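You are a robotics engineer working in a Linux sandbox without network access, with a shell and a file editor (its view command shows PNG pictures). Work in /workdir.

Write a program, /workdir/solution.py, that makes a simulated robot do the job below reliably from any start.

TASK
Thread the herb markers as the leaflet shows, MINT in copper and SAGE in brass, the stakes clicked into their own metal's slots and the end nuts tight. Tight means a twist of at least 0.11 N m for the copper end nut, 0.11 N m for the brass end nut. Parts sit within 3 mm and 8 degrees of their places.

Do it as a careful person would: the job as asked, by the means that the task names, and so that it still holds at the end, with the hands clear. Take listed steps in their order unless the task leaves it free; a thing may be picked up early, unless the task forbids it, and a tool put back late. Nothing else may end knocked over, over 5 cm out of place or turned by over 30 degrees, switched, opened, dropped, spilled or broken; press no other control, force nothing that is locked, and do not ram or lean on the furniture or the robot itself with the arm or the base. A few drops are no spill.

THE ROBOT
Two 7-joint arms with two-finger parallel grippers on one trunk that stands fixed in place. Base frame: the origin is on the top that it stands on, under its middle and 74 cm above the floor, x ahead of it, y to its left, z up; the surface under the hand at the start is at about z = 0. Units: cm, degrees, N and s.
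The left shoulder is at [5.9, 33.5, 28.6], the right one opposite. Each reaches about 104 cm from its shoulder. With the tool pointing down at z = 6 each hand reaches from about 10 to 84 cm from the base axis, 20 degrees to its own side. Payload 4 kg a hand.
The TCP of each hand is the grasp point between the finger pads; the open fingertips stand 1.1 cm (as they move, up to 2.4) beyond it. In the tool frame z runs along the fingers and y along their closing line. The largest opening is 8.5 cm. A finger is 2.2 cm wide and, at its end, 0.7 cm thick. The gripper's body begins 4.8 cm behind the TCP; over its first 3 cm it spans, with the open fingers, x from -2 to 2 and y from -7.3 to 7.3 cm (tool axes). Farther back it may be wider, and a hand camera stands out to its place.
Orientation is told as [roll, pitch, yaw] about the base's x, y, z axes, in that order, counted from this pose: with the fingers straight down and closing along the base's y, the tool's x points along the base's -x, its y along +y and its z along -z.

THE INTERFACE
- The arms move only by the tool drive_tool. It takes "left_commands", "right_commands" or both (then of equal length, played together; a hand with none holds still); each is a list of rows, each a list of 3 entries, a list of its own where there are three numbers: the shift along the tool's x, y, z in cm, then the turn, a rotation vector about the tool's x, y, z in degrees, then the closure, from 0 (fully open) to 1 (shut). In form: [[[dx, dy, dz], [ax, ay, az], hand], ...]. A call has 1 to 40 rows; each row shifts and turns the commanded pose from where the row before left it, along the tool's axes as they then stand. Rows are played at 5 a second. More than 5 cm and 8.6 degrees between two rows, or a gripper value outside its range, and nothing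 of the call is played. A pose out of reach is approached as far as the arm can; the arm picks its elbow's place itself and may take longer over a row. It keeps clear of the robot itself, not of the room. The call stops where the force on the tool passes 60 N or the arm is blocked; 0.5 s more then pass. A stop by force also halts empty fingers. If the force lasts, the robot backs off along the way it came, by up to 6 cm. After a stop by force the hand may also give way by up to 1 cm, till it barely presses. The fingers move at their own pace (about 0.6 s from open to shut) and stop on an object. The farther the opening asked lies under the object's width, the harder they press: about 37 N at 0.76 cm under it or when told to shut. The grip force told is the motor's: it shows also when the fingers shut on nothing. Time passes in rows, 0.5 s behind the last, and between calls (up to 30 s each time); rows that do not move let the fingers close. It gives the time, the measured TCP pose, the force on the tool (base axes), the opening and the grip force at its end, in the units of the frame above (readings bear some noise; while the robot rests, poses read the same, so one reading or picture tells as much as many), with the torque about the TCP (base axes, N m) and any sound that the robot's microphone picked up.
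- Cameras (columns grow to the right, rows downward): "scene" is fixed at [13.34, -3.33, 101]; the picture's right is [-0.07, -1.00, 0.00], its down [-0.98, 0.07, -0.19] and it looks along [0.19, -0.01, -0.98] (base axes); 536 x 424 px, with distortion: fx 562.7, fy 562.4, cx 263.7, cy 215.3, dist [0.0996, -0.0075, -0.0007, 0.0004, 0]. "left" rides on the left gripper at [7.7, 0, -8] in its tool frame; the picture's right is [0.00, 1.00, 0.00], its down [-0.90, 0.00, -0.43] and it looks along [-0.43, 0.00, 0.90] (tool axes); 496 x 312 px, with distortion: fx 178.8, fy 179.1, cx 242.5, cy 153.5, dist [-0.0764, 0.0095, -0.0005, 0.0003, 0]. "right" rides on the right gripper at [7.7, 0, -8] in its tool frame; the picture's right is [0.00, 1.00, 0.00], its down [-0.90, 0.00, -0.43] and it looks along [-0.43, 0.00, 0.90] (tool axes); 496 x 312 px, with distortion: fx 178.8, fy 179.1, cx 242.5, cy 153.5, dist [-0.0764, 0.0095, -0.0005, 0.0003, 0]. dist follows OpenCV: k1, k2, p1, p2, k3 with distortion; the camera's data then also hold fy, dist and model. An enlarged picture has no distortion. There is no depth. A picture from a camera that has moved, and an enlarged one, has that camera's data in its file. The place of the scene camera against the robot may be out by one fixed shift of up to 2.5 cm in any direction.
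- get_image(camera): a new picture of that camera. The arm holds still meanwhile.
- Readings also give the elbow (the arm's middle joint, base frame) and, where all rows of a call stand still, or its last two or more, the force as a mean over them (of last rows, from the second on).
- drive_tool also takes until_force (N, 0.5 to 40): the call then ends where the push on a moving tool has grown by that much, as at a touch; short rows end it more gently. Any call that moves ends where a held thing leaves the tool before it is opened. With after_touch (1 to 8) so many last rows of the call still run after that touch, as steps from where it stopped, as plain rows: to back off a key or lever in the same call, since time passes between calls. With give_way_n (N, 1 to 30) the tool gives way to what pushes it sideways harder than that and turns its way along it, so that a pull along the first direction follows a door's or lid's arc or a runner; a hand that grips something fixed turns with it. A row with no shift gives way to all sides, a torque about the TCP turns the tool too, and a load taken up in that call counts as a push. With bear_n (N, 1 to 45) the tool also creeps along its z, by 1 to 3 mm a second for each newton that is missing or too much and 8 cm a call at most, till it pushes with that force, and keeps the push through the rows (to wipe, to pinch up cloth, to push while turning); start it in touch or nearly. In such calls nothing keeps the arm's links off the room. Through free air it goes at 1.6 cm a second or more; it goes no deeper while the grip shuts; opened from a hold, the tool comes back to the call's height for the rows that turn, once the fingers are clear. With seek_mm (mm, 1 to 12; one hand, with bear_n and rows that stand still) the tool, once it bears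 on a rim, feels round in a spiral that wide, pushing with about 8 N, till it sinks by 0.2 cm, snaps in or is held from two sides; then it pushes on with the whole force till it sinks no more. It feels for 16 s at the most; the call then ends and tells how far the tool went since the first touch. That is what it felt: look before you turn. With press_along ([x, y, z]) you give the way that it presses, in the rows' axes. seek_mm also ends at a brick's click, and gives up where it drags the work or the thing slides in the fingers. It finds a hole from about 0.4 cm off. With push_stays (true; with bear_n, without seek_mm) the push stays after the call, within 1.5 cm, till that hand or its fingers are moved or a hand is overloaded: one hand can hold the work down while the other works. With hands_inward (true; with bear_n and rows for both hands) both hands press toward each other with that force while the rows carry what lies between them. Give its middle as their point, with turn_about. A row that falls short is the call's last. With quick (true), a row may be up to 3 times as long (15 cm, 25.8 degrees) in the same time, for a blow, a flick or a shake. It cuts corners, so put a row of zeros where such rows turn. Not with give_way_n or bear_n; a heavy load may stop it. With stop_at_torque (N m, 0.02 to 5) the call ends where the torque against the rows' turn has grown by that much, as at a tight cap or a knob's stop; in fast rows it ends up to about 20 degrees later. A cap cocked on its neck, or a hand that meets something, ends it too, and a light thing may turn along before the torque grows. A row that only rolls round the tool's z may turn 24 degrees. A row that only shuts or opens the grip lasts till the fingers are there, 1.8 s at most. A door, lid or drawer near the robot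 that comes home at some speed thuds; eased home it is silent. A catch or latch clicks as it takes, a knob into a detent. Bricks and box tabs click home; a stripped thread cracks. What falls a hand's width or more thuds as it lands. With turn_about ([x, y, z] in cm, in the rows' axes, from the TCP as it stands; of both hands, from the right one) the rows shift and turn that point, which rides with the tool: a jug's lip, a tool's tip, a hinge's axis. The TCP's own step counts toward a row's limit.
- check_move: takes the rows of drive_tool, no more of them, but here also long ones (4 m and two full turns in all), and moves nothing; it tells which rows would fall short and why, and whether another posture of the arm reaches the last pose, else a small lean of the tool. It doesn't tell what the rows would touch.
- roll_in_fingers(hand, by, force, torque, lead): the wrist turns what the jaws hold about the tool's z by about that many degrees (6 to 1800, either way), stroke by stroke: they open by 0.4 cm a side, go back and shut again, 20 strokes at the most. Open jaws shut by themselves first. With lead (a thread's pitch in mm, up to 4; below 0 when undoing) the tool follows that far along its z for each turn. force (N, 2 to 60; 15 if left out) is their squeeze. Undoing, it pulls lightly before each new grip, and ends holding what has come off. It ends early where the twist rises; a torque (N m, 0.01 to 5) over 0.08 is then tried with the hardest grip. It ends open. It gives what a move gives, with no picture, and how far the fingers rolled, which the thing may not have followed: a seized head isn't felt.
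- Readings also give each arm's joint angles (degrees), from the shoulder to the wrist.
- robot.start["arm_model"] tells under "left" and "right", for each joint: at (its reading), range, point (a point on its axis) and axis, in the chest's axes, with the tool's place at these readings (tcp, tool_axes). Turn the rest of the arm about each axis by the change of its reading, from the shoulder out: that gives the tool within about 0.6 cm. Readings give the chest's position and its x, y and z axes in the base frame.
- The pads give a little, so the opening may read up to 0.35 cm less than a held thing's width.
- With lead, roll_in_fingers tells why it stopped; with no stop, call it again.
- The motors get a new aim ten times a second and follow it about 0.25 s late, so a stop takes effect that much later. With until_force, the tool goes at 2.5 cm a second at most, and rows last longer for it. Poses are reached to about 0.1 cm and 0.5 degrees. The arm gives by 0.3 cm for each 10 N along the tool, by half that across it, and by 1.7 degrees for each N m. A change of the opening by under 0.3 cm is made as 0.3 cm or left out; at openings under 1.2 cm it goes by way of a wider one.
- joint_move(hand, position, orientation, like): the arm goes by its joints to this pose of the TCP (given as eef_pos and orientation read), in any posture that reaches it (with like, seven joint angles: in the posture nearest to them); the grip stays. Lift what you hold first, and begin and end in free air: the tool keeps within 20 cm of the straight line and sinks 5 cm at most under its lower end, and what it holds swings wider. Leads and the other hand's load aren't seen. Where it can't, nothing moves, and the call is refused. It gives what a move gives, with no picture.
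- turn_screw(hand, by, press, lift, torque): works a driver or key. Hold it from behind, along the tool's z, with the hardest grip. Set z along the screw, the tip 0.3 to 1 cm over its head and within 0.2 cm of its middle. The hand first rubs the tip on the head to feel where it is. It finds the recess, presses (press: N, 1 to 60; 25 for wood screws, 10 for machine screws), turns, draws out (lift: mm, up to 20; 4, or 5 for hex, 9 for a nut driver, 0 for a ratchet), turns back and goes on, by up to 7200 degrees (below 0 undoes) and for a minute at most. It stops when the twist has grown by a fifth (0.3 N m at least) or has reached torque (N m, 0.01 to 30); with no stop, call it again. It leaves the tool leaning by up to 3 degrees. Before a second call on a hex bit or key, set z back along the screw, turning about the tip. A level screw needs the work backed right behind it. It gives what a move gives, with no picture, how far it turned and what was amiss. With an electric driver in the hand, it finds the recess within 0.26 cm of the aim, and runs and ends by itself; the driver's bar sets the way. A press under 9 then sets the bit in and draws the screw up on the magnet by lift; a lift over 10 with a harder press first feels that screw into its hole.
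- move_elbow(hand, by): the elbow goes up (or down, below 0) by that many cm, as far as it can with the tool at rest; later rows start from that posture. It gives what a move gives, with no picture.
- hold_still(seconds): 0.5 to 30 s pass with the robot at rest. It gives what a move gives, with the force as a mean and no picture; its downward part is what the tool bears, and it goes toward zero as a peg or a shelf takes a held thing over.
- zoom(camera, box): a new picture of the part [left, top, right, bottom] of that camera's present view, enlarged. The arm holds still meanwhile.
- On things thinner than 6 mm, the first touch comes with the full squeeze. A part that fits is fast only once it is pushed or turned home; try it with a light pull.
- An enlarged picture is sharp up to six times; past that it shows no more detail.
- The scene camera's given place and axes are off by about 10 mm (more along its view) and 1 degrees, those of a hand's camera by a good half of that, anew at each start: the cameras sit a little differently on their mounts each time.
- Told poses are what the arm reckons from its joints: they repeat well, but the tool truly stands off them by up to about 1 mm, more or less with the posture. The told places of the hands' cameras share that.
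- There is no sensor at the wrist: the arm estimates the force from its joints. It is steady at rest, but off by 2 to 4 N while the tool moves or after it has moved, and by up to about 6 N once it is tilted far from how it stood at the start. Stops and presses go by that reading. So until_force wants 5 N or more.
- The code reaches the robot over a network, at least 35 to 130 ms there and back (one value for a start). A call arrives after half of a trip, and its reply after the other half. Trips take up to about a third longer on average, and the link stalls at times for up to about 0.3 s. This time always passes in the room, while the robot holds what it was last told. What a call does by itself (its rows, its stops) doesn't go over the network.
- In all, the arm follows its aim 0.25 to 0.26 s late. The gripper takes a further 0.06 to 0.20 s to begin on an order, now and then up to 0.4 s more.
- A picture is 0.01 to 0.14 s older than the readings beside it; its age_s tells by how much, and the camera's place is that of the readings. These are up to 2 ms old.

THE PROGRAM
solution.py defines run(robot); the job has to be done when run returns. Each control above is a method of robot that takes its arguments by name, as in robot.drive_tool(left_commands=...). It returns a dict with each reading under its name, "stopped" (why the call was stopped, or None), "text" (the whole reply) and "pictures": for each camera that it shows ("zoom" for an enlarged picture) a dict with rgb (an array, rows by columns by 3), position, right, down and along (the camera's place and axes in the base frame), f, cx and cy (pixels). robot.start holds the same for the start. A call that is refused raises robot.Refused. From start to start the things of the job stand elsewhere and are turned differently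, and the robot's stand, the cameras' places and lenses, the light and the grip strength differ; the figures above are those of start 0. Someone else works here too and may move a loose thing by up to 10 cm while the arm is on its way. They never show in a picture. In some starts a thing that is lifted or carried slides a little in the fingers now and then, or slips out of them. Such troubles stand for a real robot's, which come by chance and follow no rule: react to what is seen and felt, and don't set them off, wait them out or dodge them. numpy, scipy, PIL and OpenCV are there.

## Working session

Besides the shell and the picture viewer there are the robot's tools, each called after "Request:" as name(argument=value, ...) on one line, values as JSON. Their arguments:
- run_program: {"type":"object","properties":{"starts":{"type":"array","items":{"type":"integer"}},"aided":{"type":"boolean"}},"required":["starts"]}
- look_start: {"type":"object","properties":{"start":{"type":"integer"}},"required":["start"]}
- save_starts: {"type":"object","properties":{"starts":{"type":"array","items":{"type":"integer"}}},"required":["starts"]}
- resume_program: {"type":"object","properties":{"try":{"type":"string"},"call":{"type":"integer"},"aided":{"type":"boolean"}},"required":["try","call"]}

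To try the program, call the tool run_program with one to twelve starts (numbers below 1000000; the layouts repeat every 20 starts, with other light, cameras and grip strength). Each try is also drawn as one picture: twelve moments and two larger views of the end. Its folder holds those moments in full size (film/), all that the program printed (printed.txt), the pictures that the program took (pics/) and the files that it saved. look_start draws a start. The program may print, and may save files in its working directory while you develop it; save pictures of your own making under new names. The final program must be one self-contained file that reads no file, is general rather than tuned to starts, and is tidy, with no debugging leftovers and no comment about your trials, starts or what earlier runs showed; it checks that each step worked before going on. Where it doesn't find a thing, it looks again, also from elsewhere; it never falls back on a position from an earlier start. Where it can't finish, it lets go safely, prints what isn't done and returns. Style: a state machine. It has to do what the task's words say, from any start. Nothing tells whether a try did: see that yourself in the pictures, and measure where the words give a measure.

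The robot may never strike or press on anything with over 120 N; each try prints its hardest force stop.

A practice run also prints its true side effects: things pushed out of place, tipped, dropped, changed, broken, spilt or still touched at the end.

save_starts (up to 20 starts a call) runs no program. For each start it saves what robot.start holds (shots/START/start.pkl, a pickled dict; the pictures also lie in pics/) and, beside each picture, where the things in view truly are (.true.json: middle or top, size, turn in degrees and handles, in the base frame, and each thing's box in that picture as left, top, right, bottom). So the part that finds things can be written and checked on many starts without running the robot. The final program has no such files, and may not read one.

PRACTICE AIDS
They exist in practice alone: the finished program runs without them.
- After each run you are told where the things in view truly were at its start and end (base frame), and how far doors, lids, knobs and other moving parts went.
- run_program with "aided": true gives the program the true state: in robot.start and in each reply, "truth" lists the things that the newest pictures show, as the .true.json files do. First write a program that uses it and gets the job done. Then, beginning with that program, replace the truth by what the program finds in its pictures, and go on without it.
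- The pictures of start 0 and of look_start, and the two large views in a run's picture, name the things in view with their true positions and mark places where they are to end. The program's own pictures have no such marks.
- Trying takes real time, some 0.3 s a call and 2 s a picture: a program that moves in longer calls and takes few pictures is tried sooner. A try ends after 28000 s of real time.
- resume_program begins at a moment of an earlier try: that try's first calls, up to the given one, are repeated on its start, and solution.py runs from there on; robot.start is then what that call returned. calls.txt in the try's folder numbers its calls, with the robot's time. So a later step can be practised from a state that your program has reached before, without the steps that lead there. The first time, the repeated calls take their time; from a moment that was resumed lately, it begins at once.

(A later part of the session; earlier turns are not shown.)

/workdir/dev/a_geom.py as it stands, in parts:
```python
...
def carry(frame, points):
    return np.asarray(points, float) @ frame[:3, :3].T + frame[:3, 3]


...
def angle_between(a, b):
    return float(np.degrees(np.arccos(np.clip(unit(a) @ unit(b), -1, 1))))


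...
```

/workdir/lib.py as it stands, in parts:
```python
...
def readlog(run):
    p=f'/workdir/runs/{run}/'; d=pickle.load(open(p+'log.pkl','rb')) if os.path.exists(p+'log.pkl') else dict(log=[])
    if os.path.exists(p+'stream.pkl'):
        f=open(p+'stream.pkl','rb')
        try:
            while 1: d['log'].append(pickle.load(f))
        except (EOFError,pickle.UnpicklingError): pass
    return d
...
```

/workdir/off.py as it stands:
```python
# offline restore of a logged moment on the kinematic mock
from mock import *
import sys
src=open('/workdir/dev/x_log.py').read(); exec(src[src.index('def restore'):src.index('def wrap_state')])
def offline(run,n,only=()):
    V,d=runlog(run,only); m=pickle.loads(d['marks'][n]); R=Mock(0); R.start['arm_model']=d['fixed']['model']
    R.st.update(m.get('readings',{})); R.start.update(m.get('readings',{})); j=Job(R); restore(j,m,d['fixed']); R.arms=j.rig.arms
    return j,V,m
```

View /workdir/v/m.png

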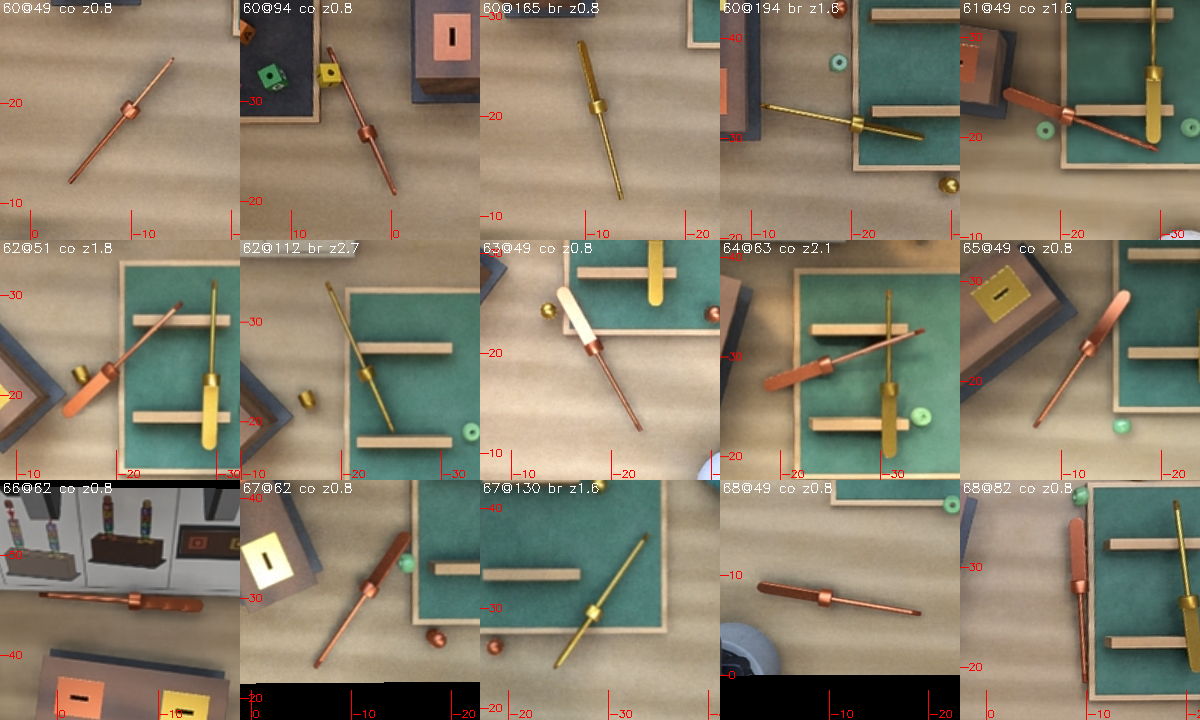

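```bash
cd /workdir && cat > t59.py <<'EOF'
# detection of dropped stakes in all logged views of a run
from off import *
import re,time
def true_axis(t):
    a=np.radians(t.get('tilt',90)); return np.array(t['centre']),t['yaw'],t.get('tilt')
for p in sorted(glob.glob(f'/workdir/runs/{sys.argv[1]}_start*')):
    run=p.split('/')[-1]; L=open(p+'/trace.txt').read().split('\n'); d=readlog(run); ims={l['n']:l for l in d['log']}; n=0; out=[]; seen=False
    for l in L:
        m=re.match(r'  #(\d+) ',l)
        if m: n=int(m[1])
        if l.startswith('=='): metal=l.split(': ')[-1].split(' ')[0]
        if 'FORCED' in l: seen=True; out.append(f'\n  drop@{n}')
        if seen and 'take_in' in l:
            t=next((t for t in ims[n]['truth'] if t['name'].startswith(metal+' marker')),None)
            out.append(('Y' if f"'{metal}'" in l else 'n') if t else ('k' if f"'{metal}'" in l else '-'))
        if seen and 'locate_stake' in l:
            t=next((t for t in ims[n]['truth'] if t['name'].startswith(metal+' marker')),None)
            if 'None' in l: out.append(f'[None@{n}]')
            else:
                F=ims[n]['drawn'][-1][1]; e=carry(F,2.1*Z)-t['centre']; out.append(f"[{n} e{np.linalg.norm(e[:2]):.1f},{e[2]:.1f} t{angle_between(F[:3,2],Z)-t.get('tilt',90):.0f} s{angle_between(F[:3,1],Z):.0f}]")
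        if 'SETBACK' in l and 'forced' not in l: out.append('X')
    print(run,' '.join(out))
EOF
python3 t59.py 023
```

```text
023_start60 
  drop@49 n n n n n n Y [74 e0.1,0.1 t-2 s70] 
  drop@94 n n n n Y [115 e0.1,-0.1 t-1 s119] [157 e0.0,0.0 t0 s1] 
  drop@165 Y [174 e0.0,0.1 t-4 s124] 
  drop@194 Y [204 e0.1,0.1 t-1 s63] X Y [211 e0.1,0.1 t-0 s63] X Y [218 e0.4,-0.7 t-3 s67] X Y [225 e0.1,0.2 t-4 s63] X n n Y [238 e0.1,0.2 t-1 s63] X Y [245 e32.3,-0.5 t-3 s116] X Y [252 e0.1,0.1 t-1 s64] X Y [260 e0.1,0.1 t-0 s64] X Y [None@268] Y [275 e0.1,0.1 t-0 s63] X
023_start61 
  drop@49 Y [58 e0.1,0.2 t-1 s37] X Y [65 e0.1,0.2 t-0 s37] X Y [72 e0.1,0.2 t-0 s37] X Y [79 e0.1,0.2 t-0 s37] X n n n n n n Y [None@102] n
023_start62 
  drop@51 Y [60 e0.2,-0.3 t11 s16] [104 e0.1,0.1 t-0 s1] 
  drop@112 n n n n n n n n Y [139 e51.2,-1.9 t10 s63] X Y [147 e51.3,-2.0 t9 s77] X Y [155 e51.2,-1.9 t9 s73] X Y [163 e51.2,-2.0 t9 s77] X
023_start63 
  drop@49 Y [58 e0.1,0.3 t-1 s3] X n Y [67 e0.1,0.1 t0 s6] X Y [74 e0.0,0.1 t0 s7] X Y [82 e0.0,0.1 t-3 s2] X Y [89 e0.1,0.1 t0 s7] X Y [96 e0.0,0.1 t-3 s35] X Y [104 e0.0,0.1 t-1 s3] X Y [112 e0.0,0.1 t0 s7] X Y [120 e0.0,0.1 t-2 s36] X Y [128 e0.1,0.1 t0 s7] X Y [136 e0.0,0.1 t-3 s1] X
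023_start64 
  drop@63 n Y [75 e0.2,-1.2 t13 s3] X n n Y [86 e0.3,-1.2 t13 s6] X n Y [97 e0.3,-1.1 t12 s4] X Y [105 e0.3,-1.1 t11 s2] X Y [113 e0.3,-1.3 t12 s1] X Y [None@121] n n
023_start65 
  drop@49 Y [58 e0.0,0.1 t-1 s22] X Y [65 e0.1,0.0 t-3 s4] X n Y [76 e0.1,-0.0 t-3 s2] X Y [83 e0.1,0.0 t-3 s4] X Y [91 e0.1,0.1 t-3 s3] X n n n n n n
023_start66 
  drop@62 Y [72 e0.1,-0.0 t-1 s21] X Y [80 e0.1,0.2 t-2 s21] X Y [89 e0.1,0.1 t-1 s19] X Y [96 e0.1,0.2 t-2 s4] X Y [104 e0.1,0.4 t-7 s3] X Y [111 e0.1,0.1 t-1 s11] X Y [118 e0.1,0.3 t-1 s31] X Y [126 e0.1,0.3 t-7 s4] X n n n n
023_start67 
  drop@62 n Y [76 e0.1,0.3 t-3 s56] [122 e0.0,0.0 t0 s1] 
  drop@130 n n Y [143 e0.1,-0.1 t-2 s116] X n n n n n n n n n
023_start68 
  drop@49 Y [58 e0.0,-0.0 t-0 s27] 
  drop@82 Y [93 e1.5,0.8 t-4 s14] X Y [108 e0.0,0.1 t-3 s6] X n Y [118 e0.1,0.2 t-1 s43] X Y [125 e0.1,0.2 t-0 s43] X Y [133 e0.1,0.1 t-0 s49] X Y [141 e0.0,0.1 t-0 s45] X n n n n n
```

```bash
cd /workdir && ls && wc -l dev/*.py
```

```text
__pycache__
build.sh
data
dev
e1.py
e2.py
e3.py
e4.py
e5.py
ed.py
lib.py
mkresume.py
mock.py
montage.py
moves.py
off.py
pics
runs
shots
show.py
solution.py
start0
summ.py
t1.py
t10.py
t11.py
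t12.py
t13.py
t14.py
t15.py
t16.py
t17.py
t18.py
t19.py
t2.py
t20.py
t21.py
t22.py
t23.py
t24.py
t25.py
t26.py
t27.py
t28.py
t3.py
t30.py
t31.py
t32.py
t33.py
t34.py
t35.py
t36.py
t37.py
t38.py
t39.py
t4.py
t40.py
t41.py
t42.py
t43.py
t44.py
t45.py
t46.py
t47.py
t48.py
t49.py
t5.py
t50.py
t51.py
t52.py
t53.py
t54.py
t55.py
t56.py
t57.py
t58.py
t59.py
t6.py
t7.py
t8.py
t9.py
tr.sh
v
    85 dev/a_geom.py
    63 dev/b_arm.py
   104 dev/c_room.py
   101 dev/d_view.py
   193 dev/e_fit.py
   295 dev/f_rig.py
    60 dev/g_shapes.py
    47 dev/h_calib.py
    92 dev/i_survey.py
   286 dev/j_parts.py
   198 dev/k_bench.py
   197 dev/l_plan.py
   639 dev/m_job.py
    34 dev/x0.py
    41 dev/x1.py
    48 dev/x2.py
    52 dev/x3.py
    40 dev/x4.py
     6 dev/x5.py
    16 dev/x6.py
    40 dev/x_dev.py
     1 dev/x_dp.py
    19 dev/x_drop.py
     2 dev/x_ds.py
   109 dev/x_log.py
     1 dev/x_res.py
     2 dev/x_resume.py
  2771 total
```

```bash
cd /workdir && cat dev/m_job.py
```

```text
# ---------------------------------------------------------------- the job

Step = collections.namedtuple("Step", "metal kind")
STEPS = [Step(metal, None) for metal in WORDS] + [Step(metal, GLASS_BEAD) for metal in WORDS]
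STEPS += [Step(metal, CUBES[WORDS[metal][-layer]]) for layer in (1, 2, 3, 4) for metal in ("brass", "copper")]
STEPS += [Step(metal, NUTS[metal]) for metal in WORDS]

OVERVIEWS = np.array([(30, 23, 0), (30, -23, 0), (31, 0, 0), (21, 12, 0), (21, -12, 0), (43, 14, 0), (43, -14, 0),
                      (24, 34, 0), (24, -38, 0), (42, 34, 0), (42, -38, 0)], float)
CALIBRATION_VIEWS = ((-45, 0, 7), (-135, 0, -7), (-180, 25, 0), (-225, 0, 7), (-90, -20, -7), (0, 20, 0), (45, 0, -7))
OVER_RODS = JIG_TOP + ROD_TIP + 6.5
TOUCH, HARDEST_PUSH = 6.0, 50.0
NUT_TORQUE, NUT_PITCH, NUT_TURNS = 0.17, 0.8, 4.5
TWIST_ALLOWANCE = 1.5
MOST_SETBACKS = 12

State = enum.Enum("State", "SURVEY CALIBRATE NEXT_STEP SEARCH FIND_STAKE PICK_STAKE HAND_OVER INSERT PRESS "
                           "RETAKE FIND_PART PICK_PART SET_DOWN THREAD START_NUT TIGHTEN CHECK SQUARE RECOVER "
                           "WITHDRAW END")


class Hold:
    """What the working hand holds: the thing's pose in the tool frame and its width between the pads."""

    def __init__(self, frame, width):
        self.frame, self.width = frame, width


class Job:
    """A state machine: each state is the method of the same name, which gives the state that follows."""

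    def __init__(self, robot):
        self.rig = Rig(robot)
        self.bench = Bench(self.rig)
        self.steps = list(STEPS)
        self.overviews, self.wide_views = [], list(self.rig.lenses.values())
        self.uncalibrated = list(HANDS)
        self.hand, self.hold, self.spot = HANDS[0], None, None
        self.ways_out = {}
        self.last_seen = self.on_rod = None
        self.placed = self.tight = False
        self.setbacks = self.searches = self.misses = self.checks = 0
        self.failed = State.SURVEY

    def run(self, state=State.SURVEY):
        while state is not State.END:
            try:
                state = getattr(self, state.name.lower())()
            except Setback as setback:
                print(f"{state.name}: {setback}")
                self.setbacks += 1
                self.failed = self.failed if state is State.RECOVER else state
                state = State.END if self.setbacks > MOST_SETBACKS + 3 else State.RECOVER
        for step in self.steps:
            print(f"Not done: {self.describe(step)}")

    @staticmethod
    def describe(step):
        return f"{step.kind.name} on the {step.metal} stake" if step.kind else f"{step.metal} stake in its slot"

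    @property
    def step(self):
        return self.steps[0]

    @property
    def finding(self):
        return State.FIND_PART if self.step.kind else State.FIND_STAKE

    def hand_for(self, place):
        return "left" if place[1] > self.bench.jig[1, 3] / 2 else "right"

    def with_either_hand(self, action):
        """Does something with the working hand; where that cannot reach, the other one takes over."""
        try:
            return action()
        except OutOfReach:
            self.rig.park(self.hand)
            self.hand = OTHER[self.hand]
            return action()

    # --- holding

    def take_hold(self, frame, width):
        self.hold = Hold(frame, width)
        self.rig.loads[self.hand] = np.array([[*frame[:3, 3], 1.3]]) if self.step.kind else stake_balls(frame)

    def end_hold(self):
        self.rig.loads[self.hand], self.hold = NO_LOAD, None

    def held_pose(self):
        return self.rig.tool(self.hand) @ self.hold.frame

    def slipped_out(self):
        return self.rig.gap(self.hand) < 0.55 * self.hold.width

    def check_hold(self):
        if self.slipped_out():
            raise Setback("it has slipped out of the fingers")

    def measure_hold(self, leeway=0.07):
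        """Looks at how a part or a hanging stake sits in the fingers; tells whether it was to be seen."""
        self.check_hold()
        frame, kind = self.held_pose(), self.step.kind
        if kind:
            found = in_fingers(kind, frame, self.rig.look(self.hand, frame[:3, 3], 2.0), leeway)
        else:
            found = hanging_stake(frame, self.rig.look(self.hand, carry(frame, np.outer((-BLADE, 2), Z)), 1.0))
        if found is not None:
            self.take_hold(inverse(self.rig.tool(self.hand)) @ found, self.hold.width)
        return found is not None

    def carry_to(self, goal, posture):
        self.rig.travel(self.hand, goal, posture)
        self.check_hold()

    def routing(self):
        """The state that deals with what is held."""
        if self.misses >= 2:
            return State.SET_DOWN
        if not self.step.kind:
            return State.INSERT if self.hold.width < 1 else State.HAND_OVER
        return State.THREAD if readiness(self.step.kind, self.hold.frame, self.hold.width) <= 1 else State.SET_DOWN

    # --- close quarters

    def mark_way_out(self, hand, direction, goal):
        self.ways_out[hand] = (direction, goal[:3, 3] @ direction)

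    def come_out(self, hand):
        """Takes a hand back from close quarters into free air."""
        if hand in self.ways_out:
            (direction, level), here = self.ways_out[hand], self.rig.aims[hand]
            self.rig.go(hand, shifted(here, direction * max(level - here[:3, 3] @ direction, 0)), 2.0)
            del self.ways_out[hand]

    def feel_to(self, hand, goal, step, slack=0.0):
        """A slow move that ends at a touch; tells whether it came within the slack of its goal."""
        arrived = self.rig.glide(hand, goal, step, until_force=TOUCH)
        return arrived or np.linalg.norm(self.rig.tool(hand)[:3, 3] - goal[:3, 3]) < slack

    def seek(self):
        """Feels round for the hole or slot under what the hand holds."""
        rig, hand = self.rig, self.hand
        down = rig.tool(hand)[:3, :3].T @ -Z
        rig.drive(hand, rig.rest_rows(hand, 5), bear_n=8, seek_mm=4, press_along=down.tolist())
        rig.aims[hand] = rig.tool(hand)

    def mark_placed(self):
        """From here on the thing counts as being on its rod or in its slot, till a check shows otherwise."""
        self.placed, self.checks = True, 0
        self.bench.stacks.setdefault(self.step.metal, [])
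        self.bench.publish()
        self.mark_way_out(self.hand, Z, pose(place=Z * OVER_RODS))

    def leave_on_rod(self):
        """Lets go of what has been put in its place and lifts the hand off the rod."""
        self.mark_placed()
        self.rig.grip(self.hand, 3.0)
        self.end_hold()
        self.come_out(self.hand)
        return State.CHECK

    # --- looking

    def check_jig(self):
        """Looks at the jig, so that the next moves go by where it stands now."""
        moved = self.bench.track_jig(self.rig.look(self.hand, carry(self.bench.jig, JIG_CORNERS), 1.0))
        if moved is None:
            moved = self.bench.track_jig(self.rig.look_round(self.hand))
        if moved is None or moved > 1.5:
            raise Setback("the jig is not where it was")

    def overview(self, middle):
        hand = "left" if middle[1] >= 0 else "right"
        tool = self.rig.viewpoint(middle, 45, 0, 11)
        self.rig.park(OTHER[hand])
        if self.rig.posture(hand, [tool])[0] is None or self.rig.hand_room(hand, tool)[0] < 2:
            tool = self.rig.take_vantage(hand, middle, 40, 11)[0]
        else:
            self.rig.travel(hand, tool)
        corners = grid((-21, 21), (-30, 30), [0.0]) @ turn(Z, heading(tool[:3, 0])).T
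        return hand, self.rig.look(hand, middle + corners)

    def look_in_stereo(self, points, spare, shunned=()):
        second = self.with_either_hand(
            lambda: self.rig.take_vantage(self.hand, np.mean(points, axis=0), 21, 0, (-7, 7), shunned))[1]
        views = [self.rig.look(self.hand, points, spare)]
        self.rig.go(self.hand, second)
        return views + [self.rig.look(self.hand, points, spare)]

    # --- states: getting to know the bench

    def survey(self):
        for middle in OVERVIEWS[len(self.overviews):max(len(self.overviews) + 1, 3)]:
            hand, view = self.overview(middle)
            self.overviews.append(view)
            self.wide_views.append(self.rig.look_round(hand))
        self.bench.find_fixtures(self.overviews, self.wide_views)
        return State.CALIBRATE

    def calibrate(self):
        rig, bench, hand, views = self.rig, self.bench, self.uncalibrated[0], []
        rig.park(OTHER[hand])
        rig.screens = bench.leaflet
        for yaw, lean, aside in CALIBRATION_VIEWS:
            tool = rig.viewpoint(bench.jig[:3, 3], 20, yaw + 15 * rig.arms[hand].side + 20 * self.setbacks, lean, aside)
            if len(views) < 6 and rig.hand_room(hand, tool)[0] > 2 and rig.posture(hand, [tool])[0] is not None:
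                rig.travel(hand, tool)
                views.append(rig.look(hand, carry(bench.jig, JIG_CORNERS), 1.5))
        jig = settle_eye(views, bench.jig)
        if jig is None:
            bench.track_jig(self.overview(bench.jig[:3, 3] * (1, 1, 0))[1])
            raise Setback("the views of the jig do not agree")
        self.uncalibrated.pop(0)
        bench.jig = copper_first(jig, views)
        bench.publish()
        if self.uncalibrated:
            return State.CALIBRATE
        bench.find_surroundings(self.overviews, self.wide_views)
        for view, middle in zip(self.overviews, OVERVIEWS):
            view.screens += rig.screens
            bench.take_in(view, middle, [ON_RAILS])
        return State.NEXT_STEP

    def next_step(self):
        self.setbacks = self.searches = self.misses = 0
        self.last_seen, self.placed, self.tight = None, False, False
        return self.finding if self.steps else State.WITHDRAW

    def search(self):
        """Takes another overview, beginning where the thing was last seen."""
        middles = list(OVERVIEWS)
        if self.last_seen is not None:
            last = np.clip(self.last_seen, (20, -36, 0), (44, 32, 0))
            middles = [last] + sorted(middles, key=lambda middle: np.linalg.norm(middle - last))
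        if self.searches >= len(middles):
            print(f"Nothing is to be found for: {self.describe(self.step)}")
            return State.WITHDRAW
        middle, self.searches = middles[self.searches], self.searches + 1
        view = self.overview(middle)[1]
        if view.frames(carry(self.bench.jig, JIG_CORNERS)).all():
            self.bench.track_jig(view)
        self.bench.track_boards(view)
        self.bench.take_in(view, middle, [ON_RAILS, 1.2])
        return self.finding

    # --- states: the stakes

    def find_stake(self):
        metal, bench = self.step.metal, self.bench
        if metal not in bench.stakes:
            return State.SEARCH
        guess = bench.stakes[metal]
        self.hand, self.last_seen = self.hand_for(guess[:3, 3]), guess[:3, 3]
        found = locate_stake(metal, guess, self.look_in_stereo(carry(guess, STAKE_ENDS), 1.5))
        del bench.stakes[metal]
        if found is not None:
            bench.stakes[metal] = found
        bench.publish()
        return State.SEARCH if found is None else State.PICK_STAKE

    def pick_stake(self):
        rig, bench, metal = self.rig, self.bench, self.step.metal
        stake = bench.stakes[metal]
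        (hover, tool, _), posture = self.with_either_hand(lambda: plan_stake_grasp(rig, self.hand, metal, stake))
        hand = self.hand
        rig.grip(hand, 3.2)
        rig.travel(hand, hover, posture)
        view = rig.look(hand, carry(stake, np.outer((-BLADE, 4), Z)), 1.0)
        seen, share = fit(STAKE, stake, [view], (0.3, 0.3, 0.02, 0.01, 0.01, 1), (0.3, 0.2, 0.1, 0.05), np.eye(3))
        if share < 0.45:
            raise Setback("the stake is not where it was")
        tool = seen @ inverse(stake) @ tool
        self.mark_way_out(hand, Z, shifted(tool, LIFT * Z))
        rig.go(hand, tool @ pose(place=-2.5 * Z))
        if not self.feel_to(hand, tool, 0.5, 0.3):
            raise Setback("the fingers met something on their way to the stake")
        if abs(rig.grip(hand, 0) - 1.8) > 0.3:
            raise Setback("the fingers did not close on the collar")
        self.take_hold(inverse(tool) @ seen, 1.8)
        del bench.stakes[metal]
        bench.publish()
        self.come_out(hand)
        self.searches = 0
        return State.HAND_OVER

    def hand_over(self):
        """The other hand takes the stake's rod end on, so that it can hold the stake upright."""
        rig, giver, taker = self.rig, self.hand, OTHER[self.hand]
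        self.check_hold()
        rig.park(taker)
        self.misses += 1
        giving, posture, grasp = plan_hand_over(rig, giver, self.hold.frame)
        self.carry_to(giving, posture)
        rig.grip(taker, 3.0)
        stake = self.held_pose()
        (before, _), posture = rig.choose(taker, [(0, [stake @ grasp @ pose(place=-9 * Z), stake @ grasp])])
        rig.travel(taker, before, posture)
        self.check_hold()
        stake = offered_stake(stake, rig.look(giver, carry(stake, np.outer((-BLADE, 2), Z)), 1.5),
                              rig.look(taker, carry(stake, STAKE_ENDS), 2.5))
        if stake is None:
            raise Setback("the stake is not to be seen between the fingers")
        self.take_hold(inverse(rig.tool(giver)) @ stake, self.hold.width)
        tool = stake @ grasp
        rig.go(taker, tool @ pose(place=-7.5 * Z))
        self.mark_way_out(taker, -tool[:3, 2], before)
        if not self.feel_to(taker, tool, 0.5, 0.7):
            raise Setback("the fingers met something on their way to the rod")
        if not 0.3 < rig.grip(taker, 0) < 0.7:
            raise Setback("the fingers did not close on the rod")
        self.end_hold()
        self.hand, self.misses, frame = taker, 0, inverse(rig.tool(taker)) @ stake
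        self.take_hold(shifted(frame, -frame[1, 3] * Y), 0.48)
        del self.ways_out[taker]
        self.mark_way_out(giver, -giving[:3, 2], giving @ pose(place=-APPROACH * Z))
        rig.grip(giver, 3.5)
        self.come_out(giver)
        return State.INSERT

    def insert(self):
        rig, bench, hand, metal = self.rig, self.bench, self.hand, self.step.metal
        rig.park(OTHER[hand])
        self.measure_hold()

        def tool_for(yaw, height):
            return bench.seat(metal) @ pose(turn(Z, yaw), Z * height) @ inverse(self.hold.frame)

        options = [(0, [tool_for(yaw, height) for height in (BLADE + 3.5, -0.6)]) for yaw in (0, 180)]
        tools, posture = rig.choose(hand, [option for option in options
                                           if rig.hand_room(hand, option[1], load=NO_LOAD).min() > 0.5])
        yaw = 0 if tools is options[0][1] else 180
        self.carry_to(tools[0], posture)
        self.check_jig()
        self.measure_hold()
        self.mark_way_out(hand, Z, tools[0])
        self.misses += 1
        rig.go(hand, tool_for(yaw, BLADE + 1.2))
        self.measure_hold()
        rig.go(hand, tool_for(yaw, BLADE + 0.6))
        rig.sounds = ""
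        if not self.feel_to(hand, tool_for(yaw, BLADE - 1.2), 0.2):
            self.seek()
        self.check_hold()
        if self.held_pose()[2, 3] - JIG_TOP > BLADE - 0.9:
            raise Setback("the blade did not find the slot")
        return State.PRESS

    def press(self):
        """Slides the blade down its slot and pushes till it clicks."""
        rig, hand = self.rig, self.hand
        self.mark_placed()
        spare = self.held_pose()[2, 3] - JIG_TOP - 0.7
        if spare > 0 and not self.feel_to(hand, shifted(rig.aims[hand], -spare * Z), 0.5, 0.3):
            self.seek()
        aim = rig.aims[hand]
        for _ in range(30):
            clicked, aim = "snap" in rig.sounds or "click" in rig.sounds, shifted(aim, -0.3 * Z)
            rig.glide(hand, aim, 0.15)
            if clicked or rig.state["stopped"] or rig.force(hand)[2] > HARDEST_PUSH:
                break
            rig.aims[hand] = aim
        if not rig.state["stopped"]:
            rig.aims[hand] = aim
            rig.glide(hand, rig.tool(hand))
        return self.leave_on_rod()

    def retake(self):
        """Takes hold of the rod of a stake that stands in its slot but is not home."""
        self.misses += 1
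        height = self.on_rod[2, 3] + ROD_TIP + PALM + 0.6
        self.come_round(heading(self.bench.jig[:3, 0]) + np.array([0, 180]), height, [])
        if not 0.3 < self.rig.grip(self.hand, 0) < 0.7:
            raise Setback("the fingers did not close on the rod")
        self.take_hold(inverse(self.rig.tool(self.hand)) @ self.on_rod, 0.48)
        self.rig.sounds = ""
        return State.PRESS

    # --- states: the small parts

    def find_part(self):
        spot = self.bench.likeliest(self.step.kind, self.searches / 3)
        if spot is None:
            return State.SEARCH
        self.spot, self.hand = spot, self.hand_for(spot.place)
        if spot.kind:
            return State.PICK_PART
        spot.looks.append(self.rig.tool(self.hand))
        views = self.look_in_stereo([spot.place], 2.0, spot.looks[:-1])
        spot.looks[-1] = views[0].tool
        self.bench.identify(spot, views)
        if spot.kind is None and not self.searches:
            self.last_seen = spot.place
            return State.SEARCH
        return State.FIND_PART

    def pick_part(self):
        rig, spot, kind = self.rig, self.spot, self.step.kind
        self.last_seen, self.searches, plans = spot.place, 0, []
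        for hand in (self.hand, OTHER[self.hand]):
            if not plans or plans[0][0].cost > 11:
                rig.park(OTHER[hand])
                plans += [(plan, hand) for plan in [plan_grasp(rig, hand, spot)] if plan]
        spot.kind, spot.looks = None, []
        if not plans:
            raise Setback(f"there is no way to grasp the {kind.name}")
        plan, hand = min(plans, key=lambda pair: pair[0].cost)
        self.hand = hand
        spot.grasps.append(plan.tool)
        rig.park(OTHER[hand])
        rig.grip(hand, plan.opening)
        rig.travel(hand, plan.hover, plan.posture)
        seen = follow(kind, spot.frame, rig.look(hand, spot.place, 2.2))
        if seen is None:
            raise Setback(f"the {kind.name} is not where it was")
        tool = (seen @ inverse(spot.frame) if kind.letter else pose(place=seen[:3, 3] - spot.place)) @ plan.tool
        self.mark_way_out(hand, Z, shifted(tool, LIFT * Z))
        rig.go(hand, tool @ pose(place=-2.4 * Z))
        if not self.feel_to(hand, tool, 0.5, 0.2):
            raise Setback(f"the fingers met something on their way to the {kind.name}")
        if not min(plan.width, 1.8) - 0.3 < rig.grip(hand, 0) < plan.width + 0.3:
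            raise Setback(f"the fingers did not close on the {kind.name}")
        self.take_hold(plan.held, plan.width)
        self.bench.remove(spot)
        self.measure_hold(0.4)
        self.come_out(hand)
        return self.routing()

    def put_down(self):
        rig, hand, kind = self.rig, self.hand, self.step.kind
        for _ in range(3):
            held = self.hold.frame
            (above, tool), posture = plan_set_down(rig, self.bench, hand, kind, held, self.hold.width)
            self.carry_to(above, posture)
            if kind:
                self.measure_hold()
            if np.linalg.norm((held - self.hold.frame)[:3, 3]) < 0.15 and turn_between(held, self.hold.frame) < 6:
                break
        self.mark_way_out(hand, Z, above)
        rig.go(hand, shifted(tool, 2 * Z))
        self.lower_and_let_go(tool)

    def lower_and_let_go(self, tool):
        rig, hand = self.rig, self.hand
        self.feel_to(hand, tool, 0.4)
        self.last_seen = self.held_pose()[:3, 3]
        self.mark_way_out(hand, Z, shifted(rig.aims[hand], LIFT * Z))
        rig.grip(hand, self.hold.width + 1.4)
        self.end_hold()
        self.come_out(hand)

    def set_down(self):
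        """Puts the thing on the table, to take it anew with a better grasp."""
        self.put_down()
        kind, self.misses = self.step.kind, 0
        if kind:
            self.bench.add(Spot(self.last_seen, turn(Z, kind.hue)[:2, 0] * kind.strength))
        self.setbacks += 0.5
        return self.finding if self.setbacks < MOST_SETBACKS else State.WITHDRAW

    def thread(self):
        rig, bench, hand, (metal, kind) = self.rig, self.bench, self.hand, self.step
        rig.park(OTHER[hand])

        def tool_for(yaw, bottom):
            part = bench.seat(metal) @ pose(turn(Z, yaw + TWIST_ALLOWANCE), Z * (bottom + kind.half))
            return part @ inverse(kind.righted(self.hold.frame, -Z))

        def lowest():
            return max(bench.stack_height(metal) + 0.1, ROD_TIP + PALM + 0.35 - self.hold.frame[2, 3] - kind.half)

        def sunk():
            return JIG_TOP + ROD_TIP + kind.half - self.held_pose()[2, 3]

        options, yaws = [], range(0, 360, 90 if kind.letter else 30)
        for yaw in yaws:
            tools = [tool_for(yaw, bottom) for bottom in (ROD_TIP + 3, lowest())]
            room = rig.hand_room(hand, tools, 3.0, but=(metal,), load=NO_LOAD).min()
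            cost = max(2 - room, 0) if room > 0.3 else np.inf
            if kind.shape is NUT:
                posture = rig.posture(hand, tools)[0]
                cost += np.inf if posture is None else 4 - rig.arms[hand].wrist_room(posture) / 90
            options.append((cost, tools))
        tools, posture = rig.choose(hand, options)
        yaw = next(yaw for yaw, option in zip(yaws, options) if option[1] is tools)
        self.carry_to(tools[0], posture)
        self.check_jig()
        self.measure_hold()
        if self.routing() is not State.THREAD:
            return self.routing()
        self.mark_way_out(hand, Z, tools[0])
        self.misses += 1
        rig.go(hand, tool_for(yaw, ROD_TIP + 0.5))
        self.feel_to(hand, tool_for(yaw, ROD_TIP - 1.2), 0.2)
        least, most = (0.2, 0.8) if kind.shape is NUT else (0.9, np.inf)
        if sunk() < least:
            self.seek()
        self.check_hold()
        if not least <= sunk() <= most:
            raise Setback(f"the {kind.name} did not find the rod")
        if kind.shape is NUT:
            return State.START_NUT
        self.feel_to(hand, shifted(rig.aims[hand], Z * (lowest() - ROD_TIP + sunk())), 0.5)
        return self.leave_on_rod()

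    def start_nut(self):
        """Gives the nut its first turn without letting go of it."""
        rig, hand = self.rig, self.hand
        self.mark_placed()
        down = rig.tool(hand)[:3, :3].T @ -Z
        count = int(np.clip((rig.arms[hand].wrist_room(rig.joints(hand)) - 15) // 8, 1, 40))
        rig.drive(hand, [[[0.0] * 3, (8 * down).tolist(), 1.0]] * count, turn_about=self.hold.frame[:3, 3].tolist(),
                  bear_n=5, press_along=down.tolist())
        rig.aims[hand] = rig.tool(hand)
        return self.leave_on_rod()

    def come_round(self, yaws, height, twists):
        """Lowers the open fingers round the top part of the stack, at a yaw from which the hand can twist so far."""
        rig, hand, metal, options = self.rig, self.hand, self.step.metal, []
        place = self.bench.seat(metal)[:2, 3]
        for yaw in yaws:
            tools = [pose(downward(yaw), (*place, OVER_RODS))]
            tools += [pose(downward(yaw + twist), (*place, height)) for twist in (0, *twists)]
            if rig.hand_room(hand, tools, 3.4, but=(metal,)).min() > 0.3:
                options.append((0, tools))
        (above, around, *_), posture = rig.choose(hand, options)
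        rig.grip(hand, 3.4)
        rig.travel(hand, above, posture)
        self.check_jig()
        around[:2, 3] = self.bench.seat(metal)[:2, 3]
        self.mark_way_out(hand, Z, above)
        if not self.feel_to(hand, around, 0.5, 0.3):
            raise Setback("the fingers met something on their way down the stake")

    def tighten(self):
        """Screws the nut down. If it seems tight before it has had its turns, it is tried once more."""
        rig, hand = self.rig, self.hand
        self.misses += 1
        height = JIG_TOP + self.bench.stack_height(self.step.metal) + 0.6 + fingertip(1.7)
        self.come_round(range(0, 360, 30), height, (-45, 45))
        turned = 0
        for _ in range(8):
            rig.glide(hand, shifted(rig.aims[hand], (height - rig.aims[hand][2, 3]) * Z))
            reply = rig.call("roll_in_fingers", hand=hand, by=480, force=15, torque=NUT_TORQUE, lead=NUT_PITCH)
            rig.aims[hand] = rig.tool(hand)
            turned += reply["fingers rolled"]
            if "torque asked" in str(reply["stopped"]) and (turned > 360 * NUT_TURNS or reply["fingers rolled"] < 45):
                self.tight = True
                return self.leave_on_rod()
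        raise Setback("the nut does not come tight")

    def square(self):
        """Turns the top cube square to the jig."""
        rig, hand, cube = self.rig, self.hand, self.on_rod
        self.misses += 1
        twist = wrap(heading(self.bench.jig[:3, 0]) + TWIST_ALLOWANCE - heading(cube[:3, 0]), 90)
        height = max(cube[2, 3] + fingertip(1.8) - 0.5, JIG_TOP + ROD_TIP + PALM + 0.35)
        self.come_round(heading(cube[:3, 0]) + np.arange(0, 360, 90), height, [twist])
        rig.grip(hand, 1.6)
        rig.go(hand, rig.aims[hand] @ pose(turn(Z, -twist)))
        return self.leave_on_rod()

    def check(self):
        """Looks, from another side each time, whether the thing sits in its place."""
        rig, bench, hand, (metal, kind) = self.rig, self.bench, self.hand, self.step
        self.checks += 1
        in_stack = pose(place=Z * (bench.stack_height(metal) + kind.half if kind else 0))
        here, aside = rig.aims[hand], rig.aims[hand] @ pose(place=6 * X)
        if self.checks == 1 and rig.line_room(hand, here, aside) > 1.5 and rig.posture(hand, [here, aside])[0] is not None:
            rig.go(hand, aside)
        else:
            rig.take_vantage(hand, (bench.seat(metal) @ in_stack)[:3, 3] + Z, 24, -25, shunned=[here])
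        bench.track_jig(rig.look(hand, carry(bench.jig, JIG_CORNERS), 1.0))
        place = bench.seat(metal) @ in_stack
        view = rig.look(hand, place[:3, 3], 2.5)
        view.screens = [screen for screen in view.screens if screen not in rig.things.get(metal, [])]
        self.on_rod = on_axis(kind, place, view)
        if self.on_rod is not None and kind in NUTS.values() and not self.tight:
            return State.TIGHTEN
        if self.on_rod is None or abs(self.on_rod[2, 3] - place[2, 3]) > 0.25:
            if self.checks < 4:
                return State.CHECK
            if self.on_rod is not None and self.misses < 4 and (self.tight or not kind):
                return State.TIGHTEN if kind else State.RETAKE
            self.placed = self.tight = False
            if not kind:
                bench.stacks.pop(metal, None)
                bench.publish()
            raise Setback(f"not to be seen: {self.describe(self.step)}")
        askew = abs(wrap(heading(self.on_rod[:3, 0]) - heading(place[:3, 0]) - 1, 90))
        if kind and kind.letter and askew > 3.5 and self.misses < 4:
            return State.SQUARE
        if kind:
            bench.stacks[metal].append(kind)
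            bench.publish()
        self.steps.pop(0)
        return State.NEXT_STEP

    # --- states: when something has gone wrong, and the end

    def recover(self):
        rig = self.rig
        if self.hold and (self.placed or self.slipped_out()):
            self.last_seen, self.searches = self.held_pose()[:3, 3], 0
            self.end_hold()
            if self.failed in (State.INSERT, State.THREAD) and self.hand in self.ways_out:
                self.mark_placed()
        for hand in list(self.ways_out):
            rig.aims[hand] = rig.tool(hand)
            if rig.gap(hand) < 2.4 and not (self.hold and self.hand == hand):
                rig.grip(hand, 2.8)
            self.come_out(hand)
        if self.setbacks >= MOST_SETBACKS or not self.steps:
            return State.WITHDRAW
        if self.uncalibrated:
            return self.failed
        if self.hold:
            return self.routing()
        if self.placed:
            self.checks = max(self.checks, 1)
            return State.CHECK
        return State.SEARCH

    def withdraw(self):
        """Puts down what is still held and takes both hands clear."""
        if self.hold and self.failed is State.WITHDRAW:
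            lowest = place_balls(self.rig.aims[self.hand], self.rig.loads[self.hand])[..., 2].min()
            self.lower_and_let_go(shifted(self.rig.aims[self.hand], (0.9 - lowest) * Z))
        elif self.hold:
            self.put_down()
        for hand in HANDS:
            self.rig.park(hand)
        return State.END


def run(robot):
    Job(robot).run()
```

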